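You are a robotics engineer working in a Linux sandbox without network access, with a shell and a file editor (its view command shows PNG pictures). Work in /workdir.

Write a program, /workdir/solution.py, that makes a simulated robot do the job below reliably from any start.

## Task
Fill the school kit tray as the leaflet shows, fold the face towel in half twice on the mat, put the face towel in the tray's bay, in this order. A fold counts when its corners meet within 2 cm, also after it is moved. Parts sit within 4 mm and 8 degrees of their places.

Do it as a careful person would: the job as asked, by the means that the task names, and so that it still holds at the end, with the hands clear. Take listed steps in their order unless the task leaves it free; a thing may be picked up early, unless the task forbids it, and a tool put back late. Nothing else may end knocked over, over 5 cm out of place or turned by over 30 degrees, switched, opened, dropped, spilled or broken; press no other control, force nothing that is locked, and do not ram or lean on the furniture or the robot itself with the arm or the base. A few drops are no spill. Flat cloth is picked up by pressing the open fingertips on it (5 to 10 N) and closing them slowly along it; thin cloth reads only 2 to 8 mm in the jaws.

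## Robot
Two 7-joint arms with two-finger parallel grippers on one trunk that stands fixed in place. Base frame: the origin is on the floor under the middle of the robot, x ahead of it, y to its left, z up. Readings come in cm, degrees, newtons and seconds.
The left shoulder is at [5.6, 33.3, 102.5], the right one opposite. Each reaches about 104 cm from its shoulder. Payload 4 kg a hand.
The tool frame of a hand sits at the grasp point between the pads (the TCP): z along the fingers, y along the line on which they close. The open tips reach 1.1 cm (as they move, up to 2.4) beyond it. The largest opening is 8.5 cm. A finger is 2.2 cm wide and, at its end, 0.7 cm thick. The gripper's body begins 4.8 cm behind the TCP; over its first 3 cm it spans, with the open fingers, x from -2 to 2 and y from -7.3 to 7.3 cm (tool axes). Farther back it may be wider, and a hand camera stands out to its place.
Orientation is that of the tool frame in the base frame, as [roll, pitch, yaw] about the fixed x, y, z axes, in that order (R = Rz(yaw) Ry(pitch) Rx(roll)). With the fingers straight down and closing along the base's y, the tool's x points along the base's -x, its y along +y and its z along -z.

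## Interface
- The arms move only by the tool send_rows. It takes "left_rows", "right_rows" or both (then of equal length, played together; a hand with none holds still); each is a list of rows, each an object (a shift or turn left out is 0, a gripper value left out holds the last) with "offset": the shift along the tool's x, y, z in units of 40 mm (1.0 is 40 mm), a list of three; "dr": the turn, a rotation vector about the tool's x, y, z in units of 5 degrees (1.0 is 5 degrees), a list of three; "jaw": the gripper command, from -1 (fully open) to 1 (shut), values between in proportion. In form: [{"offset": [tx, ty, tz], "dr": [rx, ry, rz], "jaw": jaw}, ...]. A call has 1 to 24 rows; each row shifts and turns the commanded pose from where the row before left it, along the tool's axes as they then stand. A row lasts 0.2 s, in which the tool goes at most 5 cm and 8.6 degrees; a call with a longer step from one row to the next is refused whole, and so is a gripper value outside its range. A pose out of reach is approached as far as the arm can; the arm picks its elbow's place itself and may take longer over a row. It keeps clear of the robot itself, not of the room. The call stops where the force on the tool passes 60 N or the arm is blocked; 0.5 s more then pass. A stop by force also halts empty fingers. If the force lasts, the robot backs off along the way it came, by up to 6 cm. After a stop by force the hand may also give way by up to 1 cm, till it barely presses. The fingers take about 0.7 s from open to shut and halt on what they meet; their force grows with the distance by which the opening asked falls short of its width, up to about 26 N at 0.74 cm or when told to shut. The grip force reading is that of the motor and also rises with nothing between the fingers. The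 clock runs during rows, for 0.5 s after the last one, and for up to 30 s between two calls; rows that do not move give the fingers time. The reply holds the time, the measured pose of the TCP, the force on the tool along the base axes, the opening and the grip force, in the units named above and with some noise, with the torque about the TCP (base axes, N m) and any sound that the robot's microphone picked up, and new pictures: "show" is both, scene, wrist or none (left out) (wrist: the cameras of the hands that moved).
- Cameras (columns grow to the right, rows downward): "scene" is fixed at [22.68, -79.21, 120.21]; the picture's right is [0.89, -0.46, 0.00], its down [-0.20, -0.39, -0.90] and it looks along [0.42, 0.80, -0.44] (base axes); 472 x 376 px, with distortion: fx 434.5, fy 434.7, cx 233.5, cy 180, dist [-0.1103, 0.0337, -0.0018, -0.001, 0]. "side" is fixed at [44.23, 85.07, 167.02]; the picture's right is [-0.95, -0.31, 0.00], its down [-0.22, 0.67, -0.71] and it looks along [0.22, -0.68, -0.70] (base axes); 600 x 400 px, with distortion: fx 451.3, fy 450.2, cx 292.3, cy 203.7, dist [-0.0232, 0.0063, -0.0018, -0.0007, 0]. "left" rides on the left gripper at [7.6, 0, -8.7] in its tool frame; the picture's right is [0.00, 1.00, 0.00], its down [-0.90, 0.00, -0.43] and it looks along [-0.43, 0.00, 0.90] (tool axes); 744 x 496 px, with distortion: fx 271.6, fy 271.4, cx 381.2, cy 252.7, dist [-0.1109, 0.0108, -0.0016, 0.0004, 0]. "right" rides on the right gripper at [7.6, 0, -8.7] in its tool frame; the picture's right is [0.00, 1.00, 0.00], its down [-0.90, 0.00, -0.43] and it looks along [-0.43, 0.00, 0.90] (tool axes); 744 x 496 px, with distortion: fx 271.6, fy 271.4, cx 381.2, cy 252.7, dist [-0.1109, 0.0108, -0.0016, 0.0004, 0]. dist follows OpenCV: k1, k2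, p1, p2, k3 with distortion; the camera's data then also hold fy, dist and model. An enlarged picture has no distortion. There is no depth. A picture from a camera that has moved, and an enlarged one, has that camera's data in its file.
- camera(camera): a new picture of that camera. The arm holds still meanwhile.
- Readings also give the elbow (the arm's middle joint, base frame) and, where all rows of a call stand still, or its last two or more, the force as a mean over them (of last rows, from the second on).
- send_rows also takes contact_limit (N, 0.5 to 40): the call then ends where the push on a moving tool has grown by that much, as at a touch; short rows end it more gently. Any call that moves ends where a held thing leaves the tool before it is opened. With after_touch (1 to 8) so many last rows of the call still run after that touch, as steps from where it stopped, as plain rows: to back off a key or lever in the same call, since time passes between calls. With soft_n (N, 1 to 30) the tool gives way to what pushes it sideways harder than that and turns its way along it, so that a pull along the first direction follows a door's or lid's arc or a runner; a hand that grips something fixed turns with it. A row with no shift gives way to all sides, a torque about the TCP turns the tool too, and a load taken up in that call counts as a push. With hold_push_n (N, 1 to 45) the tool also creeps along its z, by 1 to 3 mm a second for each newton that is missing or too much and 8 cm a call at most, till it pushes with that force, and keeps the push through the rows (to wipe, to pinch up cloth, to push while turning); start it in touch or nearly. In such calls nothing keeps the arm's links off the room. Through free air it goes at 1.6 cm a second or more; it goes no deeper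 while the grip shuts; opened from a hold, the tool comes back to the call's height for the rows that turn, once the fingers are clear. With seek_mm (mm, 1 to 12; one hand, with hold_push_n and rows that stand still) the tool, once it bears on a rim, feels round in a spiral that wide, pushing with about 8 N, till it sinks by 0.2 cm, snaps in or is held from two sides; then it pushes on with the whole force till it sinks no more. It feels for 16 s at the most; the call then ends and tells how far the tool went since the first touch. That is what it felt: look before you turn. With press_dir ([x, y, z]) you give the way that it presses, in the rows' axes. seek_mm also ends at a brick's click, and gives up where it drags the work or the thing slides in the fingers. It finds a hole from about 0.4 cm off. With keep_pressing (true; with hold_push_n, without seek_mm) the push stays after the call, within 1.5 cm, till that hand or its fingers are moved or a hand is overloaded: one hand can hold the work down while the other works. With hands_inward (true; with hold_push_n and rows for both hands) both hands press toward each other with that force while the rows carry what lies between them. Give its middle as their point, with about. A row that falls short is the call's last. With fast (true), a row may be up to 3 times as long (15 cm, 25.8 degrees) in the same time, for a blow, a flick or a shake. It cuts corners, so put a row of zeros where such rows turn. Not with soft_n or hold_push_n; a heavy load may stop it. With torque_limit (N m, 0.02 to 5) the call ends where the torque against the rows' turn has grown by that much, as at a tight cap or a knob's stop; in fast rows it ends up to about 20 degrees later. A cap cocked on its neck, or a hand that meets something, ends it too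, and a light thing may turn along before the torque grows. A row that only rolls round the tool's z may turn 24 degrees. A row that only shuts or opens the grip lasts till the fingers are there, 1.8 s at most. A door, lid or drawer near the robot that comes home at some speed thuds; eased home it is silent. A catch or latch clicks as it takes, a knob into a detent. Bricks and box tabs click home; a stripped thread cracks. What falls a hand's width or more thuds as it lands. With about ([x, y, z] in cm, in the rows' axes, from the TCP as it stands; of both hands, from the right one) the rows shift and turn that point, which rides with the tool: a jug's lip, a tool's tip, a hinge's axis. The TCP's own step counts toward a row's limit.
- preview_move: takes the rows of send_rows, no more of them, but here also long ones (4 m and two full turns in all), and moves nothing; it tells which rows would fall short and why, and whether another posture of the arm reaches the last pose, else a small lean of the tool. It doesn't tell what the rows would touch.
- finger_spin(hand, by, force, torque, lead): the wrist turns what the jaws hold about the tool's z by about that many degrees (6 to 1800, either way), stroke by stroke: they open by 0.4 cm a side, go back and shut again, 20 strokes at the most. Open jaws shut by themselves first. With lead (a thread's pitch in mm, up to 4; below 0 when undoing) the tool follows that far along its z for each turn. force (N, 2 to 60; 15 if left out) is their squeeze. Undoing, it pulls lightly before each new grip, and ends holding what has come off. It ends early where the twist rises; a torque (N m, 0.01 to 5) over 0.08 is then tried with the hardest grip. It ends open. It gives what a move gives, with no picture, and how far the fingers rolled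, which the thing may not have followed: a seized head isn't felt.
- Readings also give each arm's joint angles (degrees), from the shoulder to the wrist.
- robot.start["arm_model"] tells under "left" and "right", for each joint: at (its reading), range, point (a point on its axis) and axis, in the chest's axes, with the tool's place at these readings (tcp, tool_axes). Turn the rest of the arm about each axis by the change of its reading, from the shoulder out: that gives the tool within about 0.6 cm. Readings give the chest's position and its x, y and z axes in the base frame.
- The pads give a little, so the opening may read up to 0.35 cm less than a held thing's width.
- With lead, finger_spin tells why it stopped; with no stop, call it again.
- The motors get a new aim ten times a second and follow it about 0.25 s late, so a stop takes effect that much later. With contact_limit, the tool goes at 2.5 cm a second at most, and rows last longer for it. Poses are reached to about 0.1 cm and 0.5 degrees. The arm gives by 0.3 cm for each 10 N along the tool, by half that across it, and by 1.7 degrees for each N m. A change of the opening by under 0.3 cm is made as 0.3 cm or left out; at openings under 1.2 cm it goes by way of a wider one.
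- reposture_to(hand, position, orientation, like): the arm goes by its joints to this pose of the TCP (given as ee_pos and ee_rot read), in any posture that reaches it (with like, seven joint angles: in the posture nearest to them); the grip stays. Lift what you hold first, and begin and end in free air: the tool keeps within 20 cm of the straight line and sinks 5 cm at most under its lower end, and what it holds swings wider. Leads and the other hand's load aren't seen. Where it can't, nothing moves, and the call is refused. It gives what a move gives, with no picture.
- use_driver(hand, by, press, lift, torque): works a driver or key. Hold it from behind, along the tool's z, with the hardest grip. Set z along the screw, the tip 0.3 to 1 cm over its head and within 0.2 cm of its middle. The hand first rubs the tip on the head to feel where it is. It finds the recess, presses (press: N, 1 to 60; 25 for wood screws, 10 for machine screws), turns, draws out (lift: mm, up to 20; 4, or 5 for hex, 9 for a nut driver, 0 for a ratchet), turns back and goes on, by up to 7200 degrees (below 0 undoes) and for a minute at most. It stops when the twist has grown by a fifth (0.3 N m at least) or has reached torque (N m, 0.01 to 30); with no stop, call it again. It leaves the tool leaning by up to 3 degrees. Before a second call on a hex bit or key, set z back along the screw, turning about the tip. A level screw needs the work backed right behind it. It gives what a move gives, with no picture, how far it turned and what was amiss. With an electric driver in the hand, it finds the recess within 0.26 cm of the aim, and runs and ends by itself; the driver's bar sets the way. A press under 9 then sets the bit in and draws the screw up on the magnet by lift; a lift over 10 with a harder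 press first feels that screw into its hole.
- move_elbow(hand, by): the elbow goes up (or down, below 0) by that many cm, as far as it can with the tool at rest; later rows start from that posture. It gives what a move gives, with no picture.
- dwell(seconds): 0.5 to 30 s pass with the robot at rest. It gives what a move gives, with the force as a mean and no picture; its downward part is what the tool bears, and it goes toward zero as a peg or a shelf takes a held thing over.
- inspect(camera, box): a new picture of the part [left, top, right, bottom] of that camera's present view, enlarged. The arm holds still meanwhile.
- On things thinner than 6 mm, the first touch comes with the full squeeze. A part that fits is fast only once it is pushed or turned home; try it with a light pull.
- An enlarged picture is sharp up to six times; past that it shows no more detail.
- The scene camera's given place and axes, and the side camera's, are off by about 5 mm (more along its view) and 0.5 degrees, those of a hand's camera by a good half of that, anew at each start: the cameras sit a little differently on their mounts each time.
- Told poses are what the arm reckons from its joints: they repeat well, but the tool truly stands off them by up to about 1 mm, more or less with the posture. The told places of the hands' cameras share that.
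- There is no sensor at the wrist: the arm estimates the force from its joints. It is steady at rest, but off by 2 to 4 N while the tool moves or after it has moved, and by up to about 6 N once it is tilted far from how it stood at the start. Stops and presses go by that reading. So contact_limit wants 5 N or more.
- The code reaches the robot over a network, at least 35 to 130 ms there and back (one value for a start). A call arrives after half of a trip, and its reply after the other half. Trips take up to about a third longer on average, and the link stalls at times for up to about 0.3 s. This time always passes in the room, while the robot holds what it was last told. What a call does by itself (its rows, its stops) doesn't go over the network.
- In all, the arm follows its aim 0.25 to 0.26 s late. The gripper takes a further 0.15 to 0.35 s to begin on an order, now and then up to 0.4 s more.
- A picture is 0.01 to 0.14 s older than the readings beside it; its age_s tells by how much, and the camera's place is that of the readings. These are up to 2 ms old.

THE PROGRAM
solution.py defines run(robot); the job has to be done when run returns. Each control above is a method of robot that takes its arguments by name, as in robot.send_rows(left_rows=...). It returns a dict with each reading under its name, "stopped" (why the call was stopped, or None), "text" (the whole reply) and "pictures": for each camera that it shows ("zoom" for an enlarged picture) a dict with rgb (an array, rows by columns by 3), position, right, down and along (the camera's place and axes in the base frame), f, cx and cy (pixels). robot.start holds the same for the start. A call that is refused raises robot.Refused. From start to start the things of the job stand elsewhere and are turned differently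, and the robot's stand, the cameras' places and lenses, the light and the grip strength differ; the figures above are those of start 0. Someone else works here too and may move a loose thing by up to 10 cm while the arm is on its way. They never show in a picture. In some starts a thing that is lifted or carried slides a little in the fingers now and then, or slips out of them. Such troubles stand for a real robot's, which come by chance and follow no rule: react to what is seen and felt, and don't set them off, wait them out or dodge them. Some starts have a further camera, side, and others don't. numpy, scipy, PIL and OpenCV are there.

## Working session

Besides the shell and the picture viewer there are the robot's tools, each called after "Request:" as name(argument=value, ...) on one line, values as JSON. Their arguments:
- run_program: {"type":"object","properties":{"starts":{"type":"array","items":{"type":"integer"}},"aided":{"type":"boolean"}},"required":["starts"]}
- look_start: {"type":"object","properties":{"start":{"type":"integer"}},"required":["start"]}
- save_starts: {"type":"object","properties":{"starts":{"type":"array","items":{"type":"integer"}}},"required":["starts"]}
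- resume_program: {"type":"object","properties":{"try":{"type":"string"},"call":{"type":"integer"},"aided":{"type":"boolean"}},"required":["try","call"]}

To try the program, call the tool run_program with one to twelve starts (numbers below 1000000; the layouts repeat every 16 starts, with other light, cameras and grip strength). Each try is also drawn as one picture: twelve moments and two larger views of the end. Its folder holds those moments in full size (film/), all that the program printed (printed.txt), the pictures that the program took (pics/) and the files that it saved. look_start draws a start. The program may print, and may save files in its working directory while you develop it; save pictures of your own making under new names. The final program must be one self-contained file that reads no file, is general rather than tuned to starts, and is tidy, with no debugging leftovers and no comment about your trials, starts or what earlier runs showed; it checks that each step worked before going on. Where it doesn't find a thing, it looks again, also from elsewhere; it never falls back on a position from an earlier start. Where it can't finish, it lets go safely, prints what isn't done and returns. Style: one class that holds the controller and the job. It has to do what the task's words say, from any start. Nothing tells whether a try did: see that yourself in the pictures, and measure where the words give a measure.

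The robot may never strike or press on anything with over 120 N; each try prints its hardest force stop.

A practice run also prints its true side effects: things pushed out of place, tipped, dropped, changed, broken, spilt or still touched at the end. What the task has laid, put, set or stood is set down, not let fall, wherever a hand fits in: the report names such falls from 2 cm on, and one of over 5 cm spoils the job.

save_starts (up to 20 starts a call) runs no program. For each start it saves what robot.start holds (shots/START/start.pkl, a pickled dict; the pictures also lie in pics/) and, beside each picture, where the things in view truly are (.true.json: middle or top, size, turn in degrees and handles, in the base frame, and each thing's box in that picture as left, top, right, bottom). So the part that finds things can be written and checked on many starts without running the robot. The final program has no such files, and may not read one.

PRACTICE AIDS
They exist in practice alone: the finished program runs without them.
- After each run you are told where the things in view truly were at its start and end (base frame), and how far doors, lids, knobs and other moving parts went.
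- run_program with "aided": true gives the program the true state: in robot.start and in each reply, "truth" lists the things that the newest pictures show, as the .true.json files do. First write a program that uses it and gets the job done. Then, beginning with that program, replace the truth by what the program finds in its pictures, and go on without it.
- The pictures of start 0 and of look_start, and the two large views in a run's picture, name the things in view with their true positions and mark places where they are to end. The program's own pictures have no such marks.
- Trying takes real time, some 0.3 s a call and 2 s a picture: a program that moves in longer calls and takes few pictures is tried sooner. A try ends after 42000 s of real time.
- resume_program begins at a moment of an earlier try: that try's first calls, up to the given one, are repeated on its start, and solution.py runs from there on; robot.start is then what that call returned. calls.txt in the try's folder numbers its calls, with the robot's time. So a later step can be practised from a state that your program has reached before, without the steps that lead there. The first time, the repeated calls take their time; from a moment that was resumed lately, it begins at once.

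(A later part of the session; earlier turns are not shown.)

Request:
run_program(starts=[247,274,279,281,290,295,297,306,275,276,282,286], aided=true)

```text
start 247: the program ran to its end; ended at 235 s after 137 calls; force stops 0; side effects: none; picture: runs/045_start247/film.png
truly, at the start (base frame, cm): crayon box middle [37.3, 51.1, 77.7], turned 96.0 degrees; yellow squared notebook middle [45.6, 67.7, 80.6], turned -8.0 degrees; eraser middle [30.1, 75.1, 75.8], turned -47.0 degrees; pencil tube middle [32.7, 61.6, 78.0], turned -121.0 degrees; glue stick middle [24.0, 54.2, 77.2], turned -35.0 degrees; highlighter middle [25.8, 71.3, 77.5], turned -47.0 degrees; face towel middle [58.3, 41.8, 73.3], its own corners [[36.3, 39.0, 73.3], [60.3, 20.6, 73.4], [79.2, 44.4, 73.3], [55.2, 62.7, 73.6]], 100% lying open; mat top [57.4, 43.9, 73.0], turned -45.0 degrees; tray's bay top [75.4, 17.4, 73.4], turned -45.0 degrees; notebook stand middle [45.6, 67.7, 74.6], turned -8.0 degrees
truly, at the end (base frame, cm): crayon box middle [37.3, 51.1, 77.7], turned 96.0 degrees; yellow squared notebook middle [45.6, 67.7, 80.6], turned -8.0 degrees; eraser middle [30.1, 75.1, 75.8], turned -47.0 degrees; pencil tube middle [32.7, 61.6, 78.0], turned -121.0 degrees; glue stick middle [24.0, 54.2, 77.2], turned -35.0 degrees; highlighter middle [25.8, 71.3, 77.5], turned -47.0 degrees; face towel middle [75.7, 16.1, 74.6], its own corners [[66.5, 15.7, 75.7], [65.7, 16.8, 75.1], [65.3, 16.6, 74.4], [65.2, 15.9, 74.0]], 26% lying open; mat top [57.4, 43.9, 73.0], turned -45.0 degrees; tray's bay top [75.4, 17.4, 73.4], turned -45.0 degrees; notebook stand middle [45.6, 67.7, 74.6], turned -8.0 degrees; kit tray middle [78.9, 20.9, 74.7], turned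 -45.0 degrees; leaflet middle [78.9, 60.8, 86.3], turned -46.0 degrees
truly, parts that move: left steel cupboard door turns from 0 (shut) to 105 (open) degrees: 0 at the start, 0 to 0 on the way, 0 at the end
[towel: not all layers of the towel are in the fingers] [towel: not all layers of the towel are in the fingers]

start 274: the program ran to its end; ended at 189 s after 102 calls; force stops 0; side effects: none; picture: runs/045_start274/film.png
truly, at the start (base frame, cm): crayon box middle [32.7, 72.0, 77.7], turned 179.0 degrees; yellow squared notebook middle [51.5, 68.9, 80.6], turned -42.0 degrees; eraser middle [28.1, 68.3, 75.8], turned -66.0 degrees; pencil tube middle [36.0, 51.7, 78.0], turned -53.0 degrees; glue stick middle [25.9, 58.4, 77.2], turned -82.0 degrees; highlighter middle [30.2, 62.4, 77.5], turned -19.0 degrees; face towel middle [55.1, 44.1, 73.3], its own corners [[32.9, 43.3, 73.3], [55.1, 22.8, 73.4], [76.1, 44.7, 73.3], [53.8, 64.8, 74.0]], 100% lying open; mat top [57.4, 43.9, 73.0], turned -45.0 degrees; tray's bay top [75.4, 17.4, 73.4], turned -45.0 degrees; notebook stand middle [51.5, 68.9, 74.6], turned -42.0 degrees
truly, at the end (base frame, cm): crayon box middle [32.7, 72.0, 77.7], turned 179.0 degrees; yellow squared notebook middle [51.5, 68.9, 80.6], turned -42.0 degrees; eraser middle [28.1, 68.3, 75.8], turned -66.0 degrees; pencil tube middle [36.0, 51.7, 78.0], turned -53.0 degrees; glue stick middle [25.9, 58.4, 77.2], turned -82.0 degrees; highlighter middle [30.2, 62.4, 77.5], turned -19.0 degrees; face towel middle [76.1, 16.4, 74.6], its own corners [[66.1, 15.9, 75.7], [65.9, 16.9, 75.1], [66.0, 16.7, 74.4], [65.8, 16.3, 73.8]], 26% lying open; mat top [57.4, 43.9, 73.0], turned -45.0 degrees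; tray's bay top [75.4, 17.4, 73.4], turned -45.0 degrees; notebook stand middle [51.5, 68.9, 74.6], turned -42.0 degrees; kit tray middle [78.9, 20.9, 74.7], turned -45.0 degrees; leaflet middle [81.2, 61.7, 86.3], turned -39.0 degrees
truly, parts that move: left steel cupboard door turns from 0 (shut) to 105 (open) degrees: 0 at the start, 0 to 0 on the way, 0 at the end

start 279: the program ran to its end; ended at 182 s after 102 calls; force stops 0; side effects: none; picture: runs/045_start279/film.png
truly, at the start (base frame, cm): crayon box middle [37.3, 51.1, 77.7], turned 96.0 degrees; yellow squared notebook middle [45.6, 67.7, 80.6], turned -8.0 degrees; eraser middle [30.1, 75.1, 75.8], turned -47.0 degrees; pencil tube middle [32.7, 61.6, 78.0], turned -121.0 degrees; glue stick middle [24.0, 54.2, 77.2], turned -35.0 degrees; highlighter middle [25.8, 71.3, 77.5], turned -47.0 degrees; face towel middle [58.2, 41.9, 73.3], its own corners [[36.3, 39.0, 73.3], [60.3, 20.6, 73.4], [79.2, 44.4, 73.3], [55.2, 62.7, 73.6]], 100% lying open; mat top [57.3, 43.9, 73.0], turned -45.0 degrees; tray's bay top [75.4, 17.4, 73.4], turned -45.0 degrees; notebook stand middle [45.6, 67.7, 74.6], turned -8.0 degrees
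truly, at the end (base frame, cm): crayon box middle [37.3, 51.1, 77.7], turned 96.0 degrees; yellow squared notebook middle [45.6, 67.7, 80.6], turned -8.0 degrees; eraser middle [30.1, 75.1, 75.8], turned -47.0 degrees; pencil tube middle [32.7, 61.6, 78.0], turned -121.0 degrees; glue stick middle [24.0, 54.2, 77.2], turned -35.0 degrees; highlighter middle [25.8, 71.3, 77.5], turned -47.0 degrees; face towel middle [76.2, 16.6, 74.6], its own corners [[66.2, 15.9, 75.7], [65.9, 17.1, 75.0], [65.9, 16.7, 74.3], [66.2, 16.7, 73.7]], 26% lying open; mat top [57.3, 43.9, 73.0], turned -45.0 degrees; tray's bay top [75.4, 17.4, 73.4], turned -45.0 degrees; notebook stand middle [45.6, 67.7, 74.6], turned -8.0 degrees; kit tray middle [78.9, 20.9, 74.7], turned -45.0 degrees; leaflet middle [78.9, 60.8, 86.3], turned -46.0 degrees
truly, parts that move: left steel cupboard door turns from 0 (shut) to 105 (open) degrees: 0 at the start, 0 to 0 on the way, 0 at the end

start 281: the program ran to its end; ended at 188 s after 102 calls; force stops 0; side effects: none; picture: runs/045_start281/film.png
truly, at the start (base frame, cm): crayon box middle [29.1, 71.6, 77.7], turned -64.0 degrees; yellow squared notebook middle [47.2, 74.9, 80.6], turned -84.0 degrees; eraser middle [25.5, 65.9, 75.8], turned -77.0 degrees; pencil tube middle [42.6, 63.5, 78.0], turned 87.0 degrees; glue stick middle [34.9, 58.6, 77.2], turned -74.0 degrees; highlighter middle [22.2, 62.5, 77.5], turned -50.0 degrees; face towel middle [60.6, 45.9, 73.3], its own corners [[38.5, 44.1, 73.3], [61.5, 24.6, 73.4], [81.6, 47.3, 73.3], [58.6, 66.9, 73.6]], 100% lying open; mat top [57.4, 43.9, 73.0], turned -45.0 degrees; tray's bay top [75.4, 17.4, 73.4], turned -45.0 degrees; notebook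 stand middle [47.2, 74.9, 74.6], turned -84.0 degrees
truly, at the end (base frame, cm): crayon box middle [29.1, 71.6, 77.7], turned -64.0 degrees; yellow squared notebook middle [47.2, 74.9, 80.6], turned -84.0 degrees; eraser middle [25.5, 65.9, 75.8], turned -77.0 degrees; pencil tube middle [42.6, 63.5, 78.0], turned 87.0 degrees; glue stick middle [34.9, 58.6, 77.2], turned -74.0 degrees; highlighter middle [22.2, 62.5, 77.5], turned -50.0 degrees; face towel middle [75.9, 16.4, 74.6], its own corners [[65.8, 16.1, 75.5], [65.9, 17.7, 74.9], [65.9, 17.0, 74.3], [65.7, 16.2, 73.9]], 25% lying open; mat top [57.4, 43.9, 73.0], turned -45.0 degrees; tray's bay top [75.4, 17.4, 73.4], turned -45.0 degrees; notebook stand middle [47.2, 74.9, 74.6], turned -84.0 degrees; kit tray middle [78.9, 20.9, 74.7], turned -45.0 degrees
truly, parts that move: left steel cupboard door turns from 0 (shut) to 105 (open) degrees: 0 at the start, 0 to 0 on the way, 0 at the end

start 290: the program ran to its end; ended at 185 s after 102 calls; force stops 0; side effects: none; picture: runs/045_start290/film.png
truly, at the start (base frame, cm): crayon box middle [32.7, 72.0, 77.7], turned 179.0 degrees; yellow squared notebook middle [51.5, 68.9, 80.6], turned -42.0 degrees; eraser middle [28.1, 68.3, 75.8], turned -66.0 degrees; pencil tube middle [36.0, 51.7, 78.0], turned -53.0 degrees; glue stick middle [25.9, 58.4, 77.2], turned -82.0 degrees; highlighter middle [30.2, 62.4, 77.5], turned -19.0 degrees; face towel middle [55.1, 44.1, 73.3], its own corners [[32.9, 43.3, 73.3], [55.1, 22.8, 73.4], [76.1, 44.7, 73.3], [53.8, 64.8, 74.0]], 100% lying open; mat top [57.4, 43.9, 73.0], turned -45.0 degrees; tray's bay top [75.4, 17.4, 73.4], turned -45.0 degrees; notebook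 stand middle [51.5, 68.9, 74.6], turned -42.0 degrees
truly, at the end (base frame, cm): crayon box middle [32.7, 72.0, 77.7], turned 179.0 degrees; yellow squared notebook middle [51.5, 68.9, 80.6], turned -42.0 degrees; eraser middle [28.1, 68.3, 75.8], turned -66.0 degrees; pencil tube middle [36.0, 51.7, 78.0], turned -53.0 degrees; glue stick middle [25.9, 58.4, 77.2], turned -82.0 degrees; highlighter middle [30.2, 62.4, 77.5], turned -19.0 degrees; face towel middle [75.6, 16.0, 74.6], its own corners [[65.9, 16.1, 75.5], [65.8, 17.5, 75.0], [65.4, 17.4, 74.3], [64.8, 16.8, 73.7]], 26% lying open; mat top [57.4, 43.9, 73.0], turned -45.0 degrees; tray's bay top [75.4, 17.4, 73.4], turned -45.0 degrees; notebook stand middle [51.5, 68.9, 74.6], turned -42.0 degrees; kit tray middle [78.9, 20.9, 74.7], turned -45.0 degrees; leaflet middle [81.2, 61.7, 86.3], turned -39.0 degrees
truly, parts that move: left steel cupboard door turns from 0 (shut) to 105 (open) degrees: 0 at the start, 0 to 0 on the way, 0 at the end

start 295: the program ran to its end; ended at 184 s after 102 calls; force stops 0; side effects: none; picture: runs/045_start295/film.png
truly, at the start (base frame, cm): crayon box middle [37.3, 51.1, 77.7], turned 96.0 degrees; yellow squared notebook middle [45.6, 67.7, 80.6], turned -8.0 degrees; eraser middle [30.1, 75.1, 75.8], turned -47.0 degrees; pencil tube middle [32.7, 61.6, 78.0], turned -121.0 degrees; glue stick middle [24.0, 54.2, 77.2], turned -35.0 degrees; highlighter middle [25.8, 71.3, 77.5], turned -47.0 degrees; face towel middle [58.3, 41.8, 73.3], its own corners [[36.3, 39.0, 73.3], [60.3, 20.6, 73.4], [79.2, 44.4, 73.3], [55.2, 62.7, 73.6]], 100% lying open; mat top [57.4, 43.9, 73.0], turned -45.0 degrees; tray's bay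 top [75.4, 17.4, 73.4], turned -45.0 degrees; notebook stand middle [45.6, 67.7, 74.6], turned -8.0 degrees
truly, at the end (base frame, cm): crayon box middle [37.3, 51.1, 77.7], turned 96.0 degrees; yellow squared notebook middle [45.6, 67.7, 80.6], turned -8.0 degrees; eraser middle [30.1, 75.1, 75.8], turned -47.0 degrees; pencil tube middle [32.7, 61.6, 78.0], turned -121.0 degrees; glue stick middle [24.0, 54.2, 77.2], turned -35.0 degrees; highlighter middle [25.8, 71.3, 77.5], turned -47.0 degrees; face towel middle [75.1, 16.8, 74.6], its own corners [[65.3, 16.2, 75.4], [65.1, 17.1, 74.9], [64.7, 17.7, 74.3], [64.8, 17.4, 73.7]], 27% lying open; mat top [57.4, 43.9, 73.0], turned -45.0 degrees; tray's bay top [75.4, 17.4, 73.4], turned -45.0 degrees; notebook stand middle [45.6, 67.7, 74.6], turned -8.0 degrees; kit tray middle [78.9, 20.9, 74.7], turned -45.0 degrees; leaflet middle [78.9, 60.8, 86.3], turned -46.0 degrees
truly, parts that move: left steel cupboard door turns from 0 (shut) to 105 (open) degrees: 0 at the start, 0 to 0 on the way, 0 at the end

start 297: the program ran to its end; ended at 193 s after 102 calls; force stops 0; side effects: none; picture: runs/045_start297/film.png
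truly, at the start (base frame, cm): crayon box middle [29.1, 71.6, 77.7], turned -64.0 degrees; yellow squared notebook middle [47.2, 74.9, 80.6], turned -84.0 degrees; eraser middle [25.5, 65.9, 75.8], turned -77.0 degrees; pencil tube middle [42.6, 63.5, 78.0], turned 87.0 degrees; glue stick middle [34.9, 58.6, 77.2], turned -74.0 degrees; highlighter middle [22.2, 62.5, 77.5], turned -50.0 degrees; face towel middle [60.6, 45.9, 73.3], its own corners [[38.5, 44.1, 73.3], [61.5, 24.6, 73.4], [81.6, 47.3, 73.3], [58.6, 66.9, 73.6]], 100% lying open; mat top [57.4, 43.9, 73.0], turned -45.0 degrees; tray's bay top [75.4, 17.4, 73.4], turned -45.0 degrees; notebook stand middle [47.2, 74.9, 74.6], turned -84.0 degrees
truly, at the end (base frame, cm): crayon box middle [29.1, 71.6, 77.7], turned -64.0 degrees; yellow squared notebook middle [47.2, 74.9, 80.6], turned -84.0 degrees; eraser middle [25.5, 65.9, 75.8], turned -77.0 degrees; pencil tube middle [42.6, 63.5, 78.0], turned 87.0 degrees; glue stick middle [34.9, 58.6, 77.2], turned -74.0 degrees; highlighter middle [22.2, 62.5, 77.5], turned -50.0 degrees; face towel middle [76.1, 16.7, 74.6], its own corners [[66.2, 16.7, 75.7], [65.8, 17.2, 75.1], [65.7, 17.2, 74.4], [65.7, 16.9, 73.8]], 26% lying open; mat top [57.4, 43.9, 73.0], turned -45.0 degrees; tray's bay top [75.4, 17.4, 73.4], turned -45.0 degrees; notebook stand middle [47.2, 74.9, 74.6], turned -84.0 degrees; kit tray middle [78.9, 20.9, 74.7], turned -45.0 degrees
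truly, parts that move: left steel cupboard door turns from 0 (shut) to 105 (open) degrees: 0 at the start, 0 to 0 on the way, 0 at the end

start 306: the program ran to its end; ended at 189 s after 103 calls; force stops 0; side effects: none; picture: runs/045_start306/film.png
truly, at the start (base frame, cm): crayon box middle [32.7, 72.0, 77.7], turned 179.0 degrees; yellow squared notebook middle [51.5, 68.9, 80.6], turned -42.0 degrees; eraser middle [28.1, 68.3, 75.8], turned -66.0 degrees; pencil tube middle [36.0, 51.7, 78.0], turned -53.0 degrees; glue stick middle [25.9, 58.4, 77.2], turned -82.0 degrees; highlighter middle [30.2, 62.4, 77.5], turned -19.0 degrees; face towel middle [55.1, 44.1, 73.3], its own corners [[32.9, 43.3, 73.3], [55.1, 22.8, 73.4], [76.1, 44.7, 73.3], [53.8, 64.8, 74.0]], 100% lying open; mat top [57.4, 43.9, 73.0], turned -45.0 degrees; tray's bay top [75.4, 17.4, 73.4], turned -45.0 degrees; notebook stand middle [51.5, 68.9, 74.6], turned -42.0 degrees
truly, at the end (base frame, cm): crayon box middle [32.7, 72.0, 77.7], turned 179.0 degrees; yellow squared notebook middle [51.5, 68.9, 80.6], turned -42.0 degrees; eraser middle [28.1, 68.3, 75.8], turned -66.0 degrees; pencil tube middle [36.0, 51.7, 78.0], turned -53.0 degrees; glue stick middle [25.9, 58.4, 77.2], turned -82.0 degrees; highlighter middle [30.2, 62.4, 77.5], turned -19.0 degrees; face towel middle [76.1, 16.7, 74.7], its own corners [[66.1, 16.2, 75.7], [65.9, 17.2, 75.1], [65.9, 17.0, 74.4], [65.8, 16.7, 73.8]], 26% lying open; mat top [57.4, 43.9, 73.0], turned -45.0 degrees; tray's bay top [75.4, 17.4, 73.4], turned -45.0 degrees; notebook stand middle [51.5, 68.9, 74.6], turned -42.0 degrees; kit tray middle [78.9, 20.9, 74.7], turned -45.0 degrees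; leaflet middle [81.2, 61.7, 86.3], turned -39.0 degrees
truly, parts that move: left steel cupboard door turns from 0 (shut) to 105 (open) degrees: 0 at the start, 0 to 0 on the way, 0 at the end

start 275: the program ran to its end; ended at 177 s after 103 calls; force stops 0; side effects: none; picture: runs/045_start275/film.png
truly, at the start (base frame, cm): crayon box middle [65.9, 22.9, 77.7], turned -142.0 degrees; yellow squared notebook middle [84.7, 19.8, 80.6], turned -121.0 degrees; eraser middle [76.1, 23.3, 75.8], turned -97.0 degrees; pencil tube middle [64.7, 15.3, 78.0], turned -20.0 degrees; glue stick middle [67.1, 31.4, 77.2], turned -101.0 degrees; highlighter middle [55.4, 26.0, 77.5], turned -110.0 degrees; face towel middle [72.0, -6.9, 73.3], its own corners [[58.3, 10.6, 73.3], [54.7, -19.4, 73.4], [84.8, -23.7, 73.3], [88.4, 6.3, 73.6]], 100% lying open; mat top [71.6, -4.5, 73.0], turned -90.0 degrees; tray's bay top [65.6, -36.0, 73.4], turned -90.0 degrees; kit tray middle [70.6, -36.0, 74.7], turned -90.0 degrees; notebook stand middle [84.7, 19.8, 74.6], turned -121.0 degrees
truly, at the end (base frame, cm): crayon box middle [65.9, 22.9, 77.7], turned -142.0 degrees; yellow squared notebook middle [84.7, 19.8, 80.6], turned -121.0 degrees; eraser middle [76.1, 23.3, 75.8], turned -97.0 degrees; pencil tube middle [64.7, 15.3, 78.0], turned -20.0 degrees; glue stick middle [67.1, 31.4, 77.2], turned -101.0 degrees; highlighter middle [55.4, 26.0, 77.5], turned -110.0 degrees; face towel middle [66.2, -36.9, 74.6], its own corners [[58.6, -29.3, 74.4], [58.9, -29.9, 75.0], [59.6, -29.8, 75.9], [59.1, -29.5, 73.8]], 26% lying open; mat top [71.6, -4.5, 73.0], turned -90.0 degrees; tray's bay top [65.6, -36.0, 73.4], turned -90.0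 degrees; kit tray middle [70.6, -36.0, 74.7], turned -90.0 degrees; tall riser middle [18.0, 80.5, 79.0], turned 0.0 degrees
truly, parts that move: left steel cupboard door turns from 0 (shut) to 105 (open) degrees: 0 at the start, 0 to 0 on the way, 0 at the end

start 276: the program ran to its end; ended at 187 s after 105 calls; force stops 0; side effects: none; picture: runs/045_start276/film.png
truly, at the start (base frame, cm): crayon box middle [75.8, 25.6, 77.7], turned 145.0 degrees; yellow squared notebook middle [73.8, 36.3, 80.6], turned -117.0 degrees; eraser middle [61.7, 43.8, 75.8], turned -84.0 degrees; pencil tube middle [64.0, 33.7, 78.0], turned -138.0 degrees; glue stick middle [65.6, 40.4, 77.2], turned -79.0 degrees; highlighter middle [67.6, 47.4, 77.5], turned -79.0 degrees; face towel middle [70.9, 3.6, 73.3], its own corners [[53.2, 17.0, 73.3], [57.5, -13.0, 73.4], [87.6, -9.2, 73.3], [83.3, 20.6, 73.6]], 100% lying open; mat top [71.6, 5.5, 73.0], turned -90.0 degrees; tray's bay top [65.6, -26.0, 73.4], turned -90.0 degrees; tall riser middle [18.0, 90.5, 79.0], turned 0.0 degrees; purple notebook pack middle [17.5, 98.5, 83.9], turned 0.0 degrees; kit tray middle [70.6, -26.0, 74.7], turned -90.0 degrees; blue notebook pack middle [17.5, 104.5, 83.9], turned 0.0 degrees
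truly, at the end (base frame, cm): crayon box middle [75.8, 25.6, 77.7], turned 145.0 degrees; yellow squared notebook middle [73.8, 36.3, 80.6], turned -117.0 degrees; eraser middle [61.7, 43.8, 75.8], turned -84.0 degrees; pencil tube middle [64.0, 33.7, 78.0], turned -138.0 degrees; glue stick middle [65.6, 40.4, 77.2], turned -79.0 degrees; highlighter middle [67.6, 47.4, 77.5], turned -79.0 degrees; face towel middle [66.8, -26.7, 74.8], its own corners [[59.0, -20.0, 74.3], [58.5, -20.3, 74.7], [59.3, -20.0, 75.6], [59.6, -20.0, 73.7]], 27% lying open; mat top [71.6, 5.5, 73.0], turned -90.0 degrees; tray's bay top [65.6, -26.0, 73.4], turned -90.0 degrees; kit tray middle [70.6, -26.0, 74.7], turned -90.0 degrees; notebook stand middle [73.8, 36.3, 74.6], turned -117.0 degrees
truly, parts that move: left steel cupboard door turns from 0 (shut) to 105 (open) degrees: 0 at the start, 0 to 0 on the way, 0 at the end

start 282: the program ran to its end; ended at 179 s after 102 calls; force stops 0; side effects: none; picture: runs/045_start282/film.png
truly, at the start (base frame, cm): crayon box middle [61.7, 32.2, 77.7], turned -85.0 degrees; yellow squared notebook middle [77.4, 20.4, 80.6], turned -113.0 degrees; eraser middle [71.9, 36.0, 75.8], turned -119.0 degrees; pencil tube middle [66.2, 23.7, 78.0], turned -22.0 degrees; glue stick middle [55.7, 17.4, 77.2], turned -90.0 degrees; highlighter middle [67.0, 36.2, 77.5], turned -79.0 degrees; face towel middle [70.7, -7.5, 73.3], its own corners [[56.2, 9.3, 73.3], [54.0, -20.9, 73.4], [84.3, -23.6, 73.3], [86.4, 6.5, 73.6]], 100% lying open; mat top [71.6, -4.5, 73.0], turned -90.0 degrees; tray's bay top [65.6, -36.0, 73.4], turned -90.0 degrees; notebook stand middle [77.4, 20.4, 74.6], turned -113.0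 degrees; kit tray middle [70.6, -36.0, 74.7], turned -90.0 degrees
truly, at the end (base frame, cm): crayon box middle [61.7, 32.2, 77.7], turned -85.0 degrees; yellow squared notebook middle [77.4, 20.4, 80.6], turned -113.0 degrees; eraser middle [71.9, 36.0, 75.8], turned -119.0 degrees; pencil tube middle [66.2, 23.7, 78.0], turned -22.0 degrees; glue stick middle [55.7, 17.4, 77.2], turned -90.0 degrees; highlighter middle [67.0, 36.2, 77.5], turned -79.0 degrees; face towel middle [66.1, -37.2, 74.6], its own corners [[58.8, -28.9, 74.4], [58.4, -29.7, 74.9], [59.6, -31.4, 76.0], [59.5, -29.6, 73.8]], 27% lying open; mat top [71.6, -4.5, 73.0], turned -90.0 degrees; tray's bay top [65.6, -36.0, 73.4], turned -90.0 degrees; kit tray middle [70.6, -36.0, 74.7], turned -90.0 degrees; tall riser middle [18.0, 80.5, 79.0], turned 0.0 degrees
truly, parts that move: left steel cupboard door turns from 0 (shut) to 105 (open) degrees: 0 at the start, 0 to 0 on the way, 0 at the end

start 286: the program ran to its end; ended at 196 s after 105 calls; force stops 0; side effects: none; picture: runs/045_start286/film.png
truly, at the start (base frame, cm): crayon box middle [57.0, 25.9, 77.7], turned -162.0 degrees; yellow squared notebook middle [79.3, 32.8, 80.6], turned -64.0 degrees; eraser middle [73.0, 45.2, 75.8], turned -72.0 degrees; pencil tube middle [63.9, 51.0, 78.0], turned -29.0 degrees; glue stick middle [66.5, 29.3, 77.2], turned -67.0 degrees; highlighter middle [66.7, 40.0, 77.5], turned -84.0 degrees; face towel middle [74.3, 2.7, 73.3], its own corners [[58.0, 17.8, 73.3], [59.2, -12.4, 73.4], [89.6, -11.8, 73.3], [88.4, 18.4, 73.6]], 100% lying open; mat top [71.6, 5.5, 73.0], turned -90.0 degrees; tray's bay top [65.6, -26.0, 73.4], turned -90.0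 degrees; kit tray middle [70.6, -26.0, 74.7], turned -90.0 degrees; notebook stand middle [79.3, 32.8, 74.6], turned -64.0 degrees
truly, at the end (base frame, cm): crayon box middle [57.0, 25.9, 77.7], turned -162.0 degrees; yellow squared notebook middle [79.3, 32.8, 80.6], turned -64.0 degrees; eraser middle [73.0, 45.2, 75.8], turned -72.0 degrees; pencil tube middle [63.9, 51.0, 78.0], turned -29.0 degrees; glue stick middle [66.5, 29.3, 77.2], turned -67.0 degrees; highlighter middle [66.7, 40.0, 77.5], turned -84.0 degrees; face towel middle [66.1, -26.9, 74.6], its own corners [[58.6, -19.3, 74.3], [58.5, -20.0, 74.8], [59.2, -19.9, 75.9], [59.3, -19.2, 73.8]], 27% lying open; mat top [71.6, 5.5, 73.0], turned -90.0 degrees; tray's bay top [65.6, -26.0, 73.4], turned -90.0 degrees; kit tray middle [70.6, -26.0, 74.7], turned -90.0 degrees
truly, parts that move: left steel cupboard door turns from 0 (shut) to 105 (open) degrees: 0 at the start, 0 to 0 on the way, 0 at the end
```

```bash
cd /workdir; python ts4.py 045; python ts7.py 045; python ts8.py 045; grep -h "CLAMP\|TROUBLE\|PINCH" runs/045_start247/log.txt
```

```text
045 247 L7  f1 [ 0.1 -0.5][ 1.0 -0.3] n3 | f2 [ 0.1 -0.3][ 0.2 -0.3][-0.8 -0.9] 1.2 | 0.9 | [ 0.4 -0.6][ 0.2 -1.0][-1.1 -0.7] 1.5 w 0.47 0.43 0.97 0.94 0.94 0.97
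045 274 L2  f1 [ 0.1 -0.2][ 1.8 -0.3] n1 | f2 [ 0.3 -0.0][ 0.7 -0.0][ 0.4  0.2] 0.7 | 0.9 | [ 0.1 -0.4][ 0.4 -0.5][-0.5  0.1] 1.0 w 0.75 0.71 0.71 1.09
045 275 L3  f1 [ 0.5  0.4][ 1.7  0.1] n1 | f2 [ 0.4  0.5][-0.0  0.5][-0.4  0.5] 0.8 | 1.0 | [ 0.5  0.2][ 0.2 -0.4][-0.5 -0.3] 1.1 w 0.81 0.73 0.73 1.04
045 276 L4  f1 [ 0.6  0.2][ 1.9  0.1] n1 | f2 [ 0.6  0.3][ 1.0  0.4][ 0.4  0.5] 1.0 | 1.1 | [ 0.6  0.1][ 1.1 -0.2][ 0.3  0.0] 1.1 w 0.76 0.68 0.68 1.08
045 279 L7  f1 [-0.0  0.5][ 1.6 -0.3] n1 | f2 [ 0.0  0.6][ 0.6  0.5][ 0.1  0.8] 0.8 | 1.2 | [ 0.2  0.2][ 0.5 -0.1][-0.6  0.6] 1.2 w 0.77 0.77 0.77 0.96
045 281 L9  f1 [ 0.2 -0.5][ 1.8 -0.3] n1 | f2 [ 0.2 -0.4][ 1.0 -0.4][ 0.3  0.1] 1.1 | 1.3 | [ 0.4 -0.7][ 1.0 -1.2][-0.1 -0.0] 1.6 w 0.6 0.52 0.52 0.92
045 282 L10 f1 [ 0.6  0.8][ 1.5  1.9] n1 | f2 [ 0.5  0.9][ 0.8  0.6][-0.1 -1.2] 2.2 | 2.1 | [ 0.7  0.7][ 1.1 -0.1][-0.1 -1.8] 2.6 w 0.68 0.68 0.68 0.88
045 286 L14 f1 [ 0.7 -0.1][ 1.8  0.3] n1 | f2 [ 0.6  0.1][ 0.7 -0.1][ 0.3 -0.4] 0.7 | 0.9 | [ 0.7 -0.1][ 0.8 -0.8][ 0.1 -0.7] 1.1 w 0.87 0.72 0.72 1.04
045 290 L2  f1 [ 0.1 -0.6][ 1.8 -0.3] n1 | f2 [ 0.2 -0.4][ 0.2 -0.9][-0.5 -0.7] 0.9 | 1.6 | [ 0.1 -0.8][-0.1 -1.2][-1.2 -0.4] 1.4 w 0.59 0.44 0.44 1.04
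045 295 L7  f1 [-0.1 -0.4][ 1.6 -0.2] n1 | f2 [-0.0 -0.3][-0.3 -0.3][-0.5 -0.3] 0.6 | 1.7 | [ 0.3 -0.1][-0.4 -0.0][-1.2  0.5] 1.6 w 0.84 0.68 0.68 1.28
045 297 L9  f1 [ 0.2 -0.4][ 1.6 -0.1] n1 | f2 [ 0.2 -0.4][ 0.5 -0.4][ 0.4 -0.7] 0.8 | 0.8 | [ 0.2 -0.2][ 0.1 -0.3][-0.5 -0.2] 0.7 w 0.84 0.8 0.8 0.92
045 306 L2  f1 [ 0.2 -0.4][ 1.8 -0.1] n1 | f2 [ 0.2 -0.2][ 0.6 -0.4][ 0.2 -0.2] 0.7 | 0.9 | [ 0.1 -0.3][ 0.3 -0.4][-0.6  0.1] 1.0 w 0.88 0.82 0.82 0.99
hand -1 4 median [ 0.6  0.4  0.8  0.5  0.1  0.0  0.6  0.1  1.0 -0.3 -0.0 -0.5] sd [ 0.1  0.3  0.4  0.3  0.3  0.7  0.1  0.3  0.4  0.3  0.3  0.7]
hand 1 8 median [ 0.2 -0.3  0.5 -0.4  0.1 -0.3  0.2 -0.4  0.3 -0.5 -0.6  0.0] sd [ 0.1  0.3  0.4  0.4  0.4  0.5  0.1  0.3  0.4  0.5  0.4  0.4]
045 247 L7  left [-18.95  24.     0.  ] [-0.17  0.   -0.98] -45.000000000000014
    first [ 0.1 -0.3][ 0.2 -0.3][-0.8 -0.9] slid [ 0.5  0.3][ 0.7  0.3][-0.3  0.5] clamp [ 0.1 -0.1][ 0.3  0.1][-0.6  0.1] laid [-0.0 -0.1][-0.0 -0.3][-1.1  0.1] end [ 0.4 -0.6][ 0.2 -1.0][-1.1 -0.7] [0.   1.85 0.  ]
045 274 L2  left [-19.05  24.     0.  ] [-0.17  0.   -0.98] -45.00000000000001
    first [ 0.3 -0.0][ 0.7 -0.0][ 0.4  0.2] slid [ 0.2  0.1][ 0.7  0.2][ 0.3  0.8] clamp [ 0.2  0.1][ 0.8  0.4][ 0.2  0.8] laid [-0.1  0.1][ 0.2 -0.2][-0.5  0.4] end [ 0.1 -0.4][ 0.4 -0.5][-0.5  0.1] [-0.    1.84  0.  ]
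045 275 L3  right [-19.1  34.    0. ] [-0.34  0.   -0.94] -45.00000000000001
    first [ 0.4  0.5][-0.0  0.5][-0.4  0.5] slid [ 0.8  0.6][ 0.6  0.5][ 0.4  0.7] clamp [ 0.8  0.3][ 0.5  0.3][ 0.1  0.5] laid [ 0.4 -0.1][ 0.2 -0.5][-0.3 -0.2] end [ 0.5  0.2][ 0.2 -0.4][-0.5 -0.3] [-0.    0.56  0.  ]
045 276 L4  right [-18.95  29.     0.  ] [-0.34  0.   -0.94] -45.0
    first [ 0.6  0.3][ 1.0  0.4][ 0.4  0.5] slid [ 0.6  0.3][ 1.0  0.4][ 0.6  0.7] clamp [ 0.7  0.3][ 1.1  0.4][ 0.5  0.8] laid [ 0.5 -0.2][ 0.7 -0.4][ 0.0  0.0] end [ 0.6  0.1][ 1.1 -0.2][ 0.3  0.0] [-0.    0.06  0.  ]
045 279 L7  left [-19.  24.   0.] [-0.17  0.   -0.98] -45.00000000000001
    first [ 0.0  0.6][ 0.6  0.5][ 0.1  0.8] slid [ 0.1  0.7][ 0.7  0.6][ 0.1  1.2] clamp [ 0.2  0.8][ 0.7  0.8][ 0.0  1.3] laid [-0.2  0.6][-0.0  0.3][-0.7  0.8] end [ 0.2  0.2][ 0.5 -0.1][-0.6  0.6] [0.   1.51 0.  ]
045 281 L9  left [-18.9  24.    0. ] [-0.17  0.   -0.98] -45.00000000000001
    first [ 0.2 -0.4][ 1.0 -0.4][ 0.3  0.1] slid [ 0.2  0.0][ 0.9 -0.1][ 0.2  1.0] clamp [ 0.1  0.0][ 0.9  0.1][ 0.0  1.0] laid [ 0.0 -0.1][ 0.3 -0.4][-0.7  0.6] end [ 0.4 -0.7][ 1.0 -1.2][-0.1 -0.0] [-0.    1.72  0.  ]
045 282 L10 right [-18.7  34.    0. ] [-0.34  0.   -0.94] -45.000000000000014
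    first [ 0.5  0.9][ 0.8  0.6][-0.1 -1.2] slid [ 0.7  0.7][ 1.2  0.4][ 0.3 -1.4] clamp [ 0.7  0.7][ 1.2  0.3][ 0.4 -1.1] laid [ 0.3  0.4][ 0.8 -0.3][ 0.4 -1.4] end [ 0.7  0.7][ 1.1 -0.1][-0.1 -1.8] [-0.    0.78  0.  ]
045 286 L14 right [-18.9  29.    0. ] [-0.34  0.   -0.94] -45.000000000000014
    first [ 0.6  0.1][ 0.7 -0.1][ 0.3 -0.4] slid [ 0.6  0.0][ 0.9 -0.1][ 0.7 -0.0] clamp [ 0.9  0.1][ 0.9  0.0][ 0.6 -0.0] laid [ 0.6 -0.4][ 0.6 -0.6][ 0.2 -0.7] end [ 0.7 -0.1][ 0.8 -0.8][ 0.1 -0.7] [0.   0.22 0.  ]
045 290 L2  left [-18.8  24.    0. ] [-0.17  0.   -0.98] -45.00000000000001
    first [ 0.2 -0.4][ 0.2 -0.9][-0.5 -0.7] slid [ 1.1  0.8][ 1.2  0.6][ 0.8  1.3] clamp [ 1.9  1.7][ 1.9  1.5][ 1.3  2.1] laid [ 1.1  0.7][ 1.0  0.4][ 0.3  1.1] end [ 0.1 -0.8][-0.1 -1.2][-1.2 -0.4] [0.   1.95 0.  ]
045 295 L7  left [-19.  24.   0.] [-0.17  0.   -0.98] -45.00000000000001
    first [-0.0 -0.3][-0.3 -0.3][-0.5 -0.3] slid [ 0.7  0.7][ 0.6  1.1][ 0.5  1.6] clamp [ 2.8  2.9][ 2.6  3.4][ 2.1  3.8] laid [ 1.7  1.6][ 1.1  1.9][ 0.6  2.2] end [ 0.3 -0.1][-0.4 -0.0][-1.2  0.5] [0.  1.7 0. ]
045 297 L9  left [-18.9  24.    0. ] [-0.17  0.   -0.98] -45.00000000000001
    first [ 0.2 -0.4][ 0.5 -0.4][ 0.4 -0.7] slid [ 0.5  0.1][ 0.8  0.1][ 0.6  0.3] clamp [ 0.3 -0.1][ 0.5  0.1][ 0.3  0.2] laid [ 0.1 -0.2][ 0.1 -0.4][-0.4 -0.2] end [ 0.2 -0.2][ 0.1 -0.3][-0.5 -0.2] [-0.    1.38  0.  ]
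045 306 L2  left [-19.1  24.    0. ] [-0.17  0.   -0.98] -45.000000000000014
    first [ 0.2 -0.2][ 0.6 -0.4][ 0.2 -0.2] slid [ 0.5  0.1][ 0.9  0.1][ 0.4  0.7] clamp [ 0.3  0.0][ 0.8  0.2][ 0.2  0.6] laid [-0.0 -0.1][ 0.1 -0.3][-0.6  0.3] end [ 0.1 -0.3][ 0.3 -0.4][-0.6  0.1] [-0.   1.4  0. ]
045 247 l slid b [-4.1 -0.2 -2.5] t [-4.5 -0.1 -0.2] | clamp b [-4.8 -0.1  1.8] t [-4.8 -0.2  2.3] tool b [-0.1  0.3 -1.2] t [-0.1 -0.1 -1.4] w 0.97 end 1.5
045 274 l slid b [-3.6 -0.2 -1.5] t [-4.2 -0.2 -0.2] | clamp b [-3.9 -0.2  1.3] t [-4.5 -0.2  2.1] tool b [ 0.2  0.5 -0.2] t [ 0.0 -0.0 -1.1] w 1.09 end 1.0
045 275 r slid b [-3.7 -0.8 -1.8] t [-4.5 -0.8  0.2] | clamp b [-4.1 -0.7  1.4] t [-4.7 -0.7  2.2] tool b [-0.8 -0.5 -0.2] t [-1.1  0.0 -1.0] w 1.04 end 1.1
045 276 r slid b [-3.6 -0.9 -0.7] t [-4.4 -1.0  0.5] | clamp b [-3.6 -0.8  1.3] t [-4.5 -1.0  2.2] tool b [-0.7 -0.4  0.4] t [-1.3  0.1 -0.7] w 1.08 end 1.1
045 279 l slid b [-3.7  0.2 -1.5] t [-4.5 -0.2 -0.3] | clamp b [-3.9  0.3  1.4] t [-4.8 -0.2  2.2] tool b [-0.3  0.4 -0.0] t [-0.0 -0.0 -1.3] w 0.96 end 1.2
045 281 l slid b [-3.9 -0.0 -2.0] t [-4.4  0.1 -0.7] | clamp b [-4.4  0.1  1.6] t [-4.8  0.1  2.3] tool b [-0.2  0.4 -0.6] t [-0.3 -0.1 -1.3] w 0.92 end 1.6
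045 282 r slid b [-4.2 -0.6 -0.7] t [-4.7 -1.1  1.0] | clamp b [-4.1 -0.6  1.5] t [-4.7 -1.1  2.2] tool b [-0.6 -0.3  0.1] t [-1.3  0.2 -0.5] w 0.88 end 2.6
045 286 r slid b [-3.9 -0.4 -1.0] t [-4.5 -1.0  0.4] | clamp b [-3.9 -0.4  1.5] t [-4.5 -0.9  2.3] tool b [-0.6 -0.5 -0.3] t [-1.3  0.1 -1.0] w 1.04 end 1.1
045 290 l slid b [-3.4  0.0 -4.2] t [-4.7  0.3 -1.2] | clamp b [-2.9  0.0  0.9] t [-5.4  0.3  2.6] tool b [ 0.2  0.5  1.1] t [-0.6 -0.1 -1.7] w 1.04 end 1.4
045 295 l slid b [-3.2  0.8 -4.6] t [-4.5  0.5 -2.3] | clamp b [-1.5  0.8  0.2] t [-5.7  0.5  2.5] tool b [-0.4  0.5  2.6] t [-0.9  0.0 -2.2] w 1.28 end 1.6
045 297 l slid b [-4.0 -0.2 -2.2] t [-4.5  0.1 -0.4] | clamp b [-4.6 -0.2  1.8] t [-4.9  0.1  2.4] tool b [ 0.0  0.2 -0.9] t [-0.3 -0.2 -1.3] w 0.92 end 0.7
045 306 l slid b [-3.9 -0.0 -2.3] t [-4.5  0.2 -0.6] | clamp b [-4.5  0.0  1.5] t [-5.0  0.2  2.3] tool b [-0.2  0.4 -0.7] t [-0.4 -0.2 -1.4] w 0.99 end 1.0
PINCH [0.4, 0.4]
PINCH [0.47]
TROUBLE not all layers of the towel are in the fingers
PINCH [0.43]
TROUBLE not all layers of the towel are in the fingers
PINCH [0.97]
CLAMP 0.97
```

```bash
cd /workdir && grep -v "^      err" runs/045_start282/log.txt | sed -n 1,75p | cut -c1-230; cat ts4.py | head -40
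```

```text
P {}
1 t5 send 24 L [ 46.17  27.65 106.76] F [0.4, 2.2, -2.2] w 8.52 0.1 q [-11, -2, -20, 109, 4, 49, -4] 
1 t5 send 24 R [ 46.09 -27.88 106.8 ] F [1.1, 1.5, -1.2] w 8.52 0.0 q [-15, -2, -24, 110, 3, 48, -3] 
2 t6 send 1 L [ 46.    28.08 106.89] F [0.7, -0.4, -2.5] w 8.52 0.1 q [-12, -3, -20, 111, 4, 48, -10] 
2 t6 send 1 R [ 45.94 -28.07 106.93] F [2.3, 1.7, -1.4] w 8.52 0.0 q [-15, -3, -24, 110, 3, 48, -10] 
4 picture left 
6 picture right 
      fit support 0.85 [-0.9   0.29 -0.3 ] [0.03 0.02 0.05] 0.2s
      fit support 0.89 [-0.03  0.09 -0.18] [0.01 0.   0.45] 0.2s
      fit support 0.28 [ 0.63 -0.2  -0.06] [ 0.01 -0.    1.42] 0.2s
      fit support 0.32 [-0.08 -0.39 -0.08] [-0.   -0.01  0.57] 0.2s
      fit support 0.25 [ 1.96 -0.18 -0.08] [0.01 0.   1.84] 0.2s
      fit support 0.33 [ 1.38 -0.39 -0.11] [-0.   -0.01 -0.06] 0.2s
      fit support 0.86 [-2.33 -0.01 -0.36] [ 0.03  0.02 -0.58] 0.3s
      fit support 0.88 [-1.47 -0.15 -0.25] [ 0.01 -0.   -0.23] 0.2s
   tray [ 71.14 -36.03  73.  ] yaw -0.1 tilt 0.0 err [ 0.54 -0.02] -0.1
7 t14 send 10 L [42.91 51.99 99.96] F [-1.4, 0.0, -0.2] w 8.52 0.1 q [-31, 12, 1, 104, -7, 57, 35] 
== calibrate real 32
8 t17 send 13 R [69.28 -4.56 97.03] F [1.2, 2.7, -3.3] w 8.52 0.0 q [9, 38, -26, 80, 31, 34, -23] 
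10 picture zoom calibrate
      fit support 0.78 [-0.19 -0.13  0.26] [ 0.01 -0.    0.17] 0.1s
12 picture right calibrate
   mount right [ 0.19  0.13 -0.26] [-0.01  0.   -0.17]
13 t23 send 17 R [ 43.04 -52.01 100.03] F [0.7, 1.0, -0.7] w 8.52 0.0 q [-59, 15, -35, 102, 5, 57, 24] 
== calibrate real 55
14 t28 send 19 L [69.21 -4.57 96.68] F [0.5, -0.8, -3.6] w 8.52 0.0 q [26, 41, -9, 71, 10, 36, -7] 
16 picture zoom calibrate
      fit support 0.74 [-0.01 -0.07  0.06] [ 0.   -0.    0.04] 0.2s
18 picture left calibrate
   mount left [ 0.01  0.07 -0.06] [-0.    0.   -0.04]
20 picture zoom calibrate
      fit support 0.94 [-0.76  0.02 -0.24] [ 0.15  0.05 -0.02] 0.3s
   tray [ 70.38 -36.01  73.  ] yaw -0.2 tilt 0.0 err [-0.22  0.01] -0.2
== see towel real 77
21 t36 send 19 L [ 42.8   51.91 100.13] F [-1.8, 0.6, -3.2] w 8.52 0.1 q [-32, 11, 0, 104, -6, 57, 34] 
22 t40 send 16 R [55.53 -4.44 98.08] F [-0.1, 0.8, -1.1] w 8.52 0.1 q [20, 28, -29, 94, 45, 48, -70] 
24 picture right see towel
   cloth [71.21 -7.39 73.  ] yaw -4.3 tilt 0.0 [31.62 31.37]
TOWEL seen0.5 [[56.2, 9.3, 73.3], [54.0, -20.9, 73.4], [84.3, -23.6, 73.3], [86.4, 6.5, 73.6]] 73.6 1.0 spread 43.3
25 t46 send 20 L [56.47  9.38 84.22] F [-0.7, -0.1, -3.0] w 4.52 0.0 q [-3, 47, -30, 85, 2, 47, 75] 
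26 t51 send 19 R [ 54.41 -20.83  84.32] F [2.1, -1.0, -0.1] w 4.52 0.0 q [-34, 58, -67, 96, 43, 52, 44] 
27 t54 move 0 R [ 54.42 -20.85  84.37] F [1.6, 0.4, -2.2] w 4.52 0.1 q [-12, 40, -22, 97, -8, 42, 87] 
29 picture left corner
   CORNER left -1 1.0 vs expected [-0.29 -0.33  0.  ] vs truth (0, array([ 0.1 , -0.18]))
31 picture right corner
   CORNER right -1 -1.0 vs expected [-0.36  0.13  0.  ] vs truth (1, array([-0.01,  0.2 ]))
32 t57 send 2 L [57.65  7.72 78.77] F [0.3, 1.6, -1.3] w 4.52 0.0 q [0, 53, -28, 84, 4, 41, 74] 
32 t57 send 2 R [ 55.71 -19.62  78.75] F [0.8, -1.0, -1.1] w 4.52 0.1 q [-11, 47, -22, 97, -7, 35, 87] 
33 t58 send 1 L [57.78  7.73 75.85] F [-1.6, 0.7, 0.4] w 4.52 0.0 q [0, 56, -28, 85, 5, 38, 75] 
33 t58 send 1 R [ 55.74 -19.64  75.82] F [0.0, 0.2, -0.3] w 4.52 0.0 q [-10, 50, -21, 97, -6, 32, 88] 
34 t65 send 7 L [58.05  7.66 75.74] F [-0.6, -0.2, 7.6] w 0.64 19.7 q [0, 56, -28, 84, 5, 38, 75] 
34 t65 send 7 R [ 55.9  -19.5   75.77] F [2.4, 1.5, 6.8] w 0.48 26.6 q [-10, 50, -22, 97, -6, 31, 88] 
LAYERS 0.64 0.48
PINCH [0.64, 0.48]
35 picture zoom pinched1
TOWEL pinched1 [[58.0, 8.8, 73.1], [55.7, -20.0, 73.6], [81.3, -24.3, 73.3], [84.7, 5.8, 73.5]] 74.7 0.94 spread 40.5
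36 t67 send 3 L [56.6   7.87 79.81] F [-0.4, -1.4, -3.0] w 0.4 40.7 q [0, 52, -29, 85, 4, 43, 74] 
36 t67 send 3 R [ 54.48 -19.6   79.92] F [1.0, 3.5, -1.9] w 0.36 40.7 q [-11, 45, -22, 98, -7, 36, 86] 
LAYERS 0.4 0.36
37 t70 send 11 L [61.32  8.54 85.34] F [-1.0, -0.4, -0.1] w 0.4 41.5 q [-1, 52, -30, 73, 4, 55, 74] 
37 t70 send 11 R [ 59.29 -18.88  85.35] F [0.3, 1.3, -0.9] w 0.36 40.5 q [-9, 44, -23, 86, -5, 48, 83] 
LAYERS 0.4 0.36
39 picture left corner
   CORNER left 1 1.0 vs expected [ 0.17 -2.11  0.  ] vs truth (3, array([ 0.13, -0.23]))
41 picture right corner
   CORNER right 1 -1.0 vs expected [-1.34 -1.71  0.  ] vs truth (2, array([0.12, 0.17]))
42 t74 send 9 L [69.46  7.14 77.01] F [-1.1, -0.2, -2.3] w 0.4 41.4 q [4, 68, -28, 50, 7, 61, 80] 
42 t74 send 9 R [ 66.08 -19.71  77.03] F [-0.6, 0.7, -0.5] w 0.36 41.0 q [-7, 58, -20, 74, -4, 47, 82] 
43 picture zoom down2
TOWEL down2 [[69.6, 8.3, 74.4], [65.8, -20.2, 74.8], [70.3, -22.9, 73.3], [73.3, 7.1, 73.5]] 76.1 0.52 spread 31.2
44 t76 send 1 L [69.5   7.06 76.93] F [-0.9, 0.1, -3.7] w 3.0 0.0 q [4, 69, -28, 50, 7, 61, 80] 
44 t76 send 1 R [ 66.07 -19.71  76.88] F [0.1, 0.2, -1.3] w 2.96 0.1 q [-7, 58, -20, 74, -4, 47, 82] 
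45 t77 send 4 L [69.47  7.07 81.92] F [-0.2, 0.4, -2.5] w 3.0 0.0 q [4, 65, -28, 48, 6, 66, 79] 
45 t77 send 4 R [ 66.03 -19.74  81.97] F [0.7, -0.4, 0.6] w 2.96 0.0 q [-7, 53, -19, 72, -6, 52, 82] 
46 t78 send 2 L [69.49 12.12 87.97] F [-1.7, 0.9, -2.4] w 3.0 0.1 q [-1, 60, -29, 48, 5, 73, 82] 
from ts import *
# per run: fold 1 offsets, corners after fold 2, after the slide, and at the end (in the folded towel's axes)
rows=[]
for d in dirs(sys.argv[1:]):
    try: L=open(d+'/log.txt').read().split('\n')
    except FileNotFoundError: continue
    T=[(m[1],np.array(ast.literal_eval(m[2])),i) for i,l in enumerate(L) for m in [re.match(r'TOWEL (\S+) (\[\[.*\]\])',l)] if m]
    last=lambda tag:[t for t in T if t[0]==tag]
    if not last('seen1.8'): continue
    C0=last('seen0.5')[-1][1]; C1=last('seen1.0')[-1][1]; C2=last('seen1.8')[0][1]
    edges=[(i,(i+1)%4) for i in range(4) if np.linalg.norm(C1[i]-C1[(i+1)%4])>20]
    mv=max(edges,key=lambda e:C1[list(e),2].sum()); rest=[k for k in range(4) if k not in mv]; m2=np.linalg.norm(C2-C1,axis=1)
    t0,t1=sorted(mv,key=lambda k:m2[k]); b3,b2=sorted(rest,key=lambda k:m2[k])
    ex=u((C1[b3]-C1[b2])[:2]); ey=np.array([-ex[1],ex[0]]); ey*=np.sign(ey@(C0[b3]-C0[t0])[:2]); R=np.c_[ex,ey]; hand=np.sign(np.linalg.det(R))
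    f1=['%s%s'%(c[t0]-c[b3],c[t1]-c[b2]) for t in last('seen1.0') for c in [t[1][:,:2]@R]]; seq=[]
    for _,C,i in last('seen1.8'):
        k=re.search(r'cloth \[\s*(\S+)\s+(\S+).* yaw (\S+)',L[i-1]); mid=np.array([float(k[1]),float(k[2])])
        dg=np.median(C[:,:2],0)-mid; a=np.degrees(np.arctan2(dg[1],dg[0]))-45*hand; y=float(k[3]); a=np.radians(a+((y-a+45)%90-45))
        F=np.array([[np.cos(a),-np.sin(a)*hand],[np.sin(a),np.cos(a)*hand]]); c=(C[[t0,t1,b2,b3],:2]-C[b3,:2])@F
        seq.append(('%s%s%s %.1f'%(*c[:3],spread(C)),c[:3].ravel(),spread(C)))
    P=next((eval(l[2:]) for l in L if l.startswith('P ')),{}); st=int(d.split('start')[1])
    print(d[5:8],'%3d L%-2d'%(st,st%16),*['%s=%g'%(k,P.get(k,np.nan)) for k in sys.argv[1:] if not k[0].isdigit()],'f1',*f1[-1:],'n%d'%len(f1),'| f2',seq[0][0],'| %.1f |'%seq[-2][2] if len(seq)>2 else '|',seq[-1][0],'w',*[l.split()[-1] for l in L if l.startswith(('CLAMP','LAYERS')) and len(l.split())==2][:-1])
    rows.append((hand,np.r_[seq[0][1],seq[-1][1]]))
for h in (-1,1):
    A=np.array([r for k,r in rows if k==h])
    if len(A): print('hand',h,len(A),'median',np.median(A,0),'sd',A.std(0))
```

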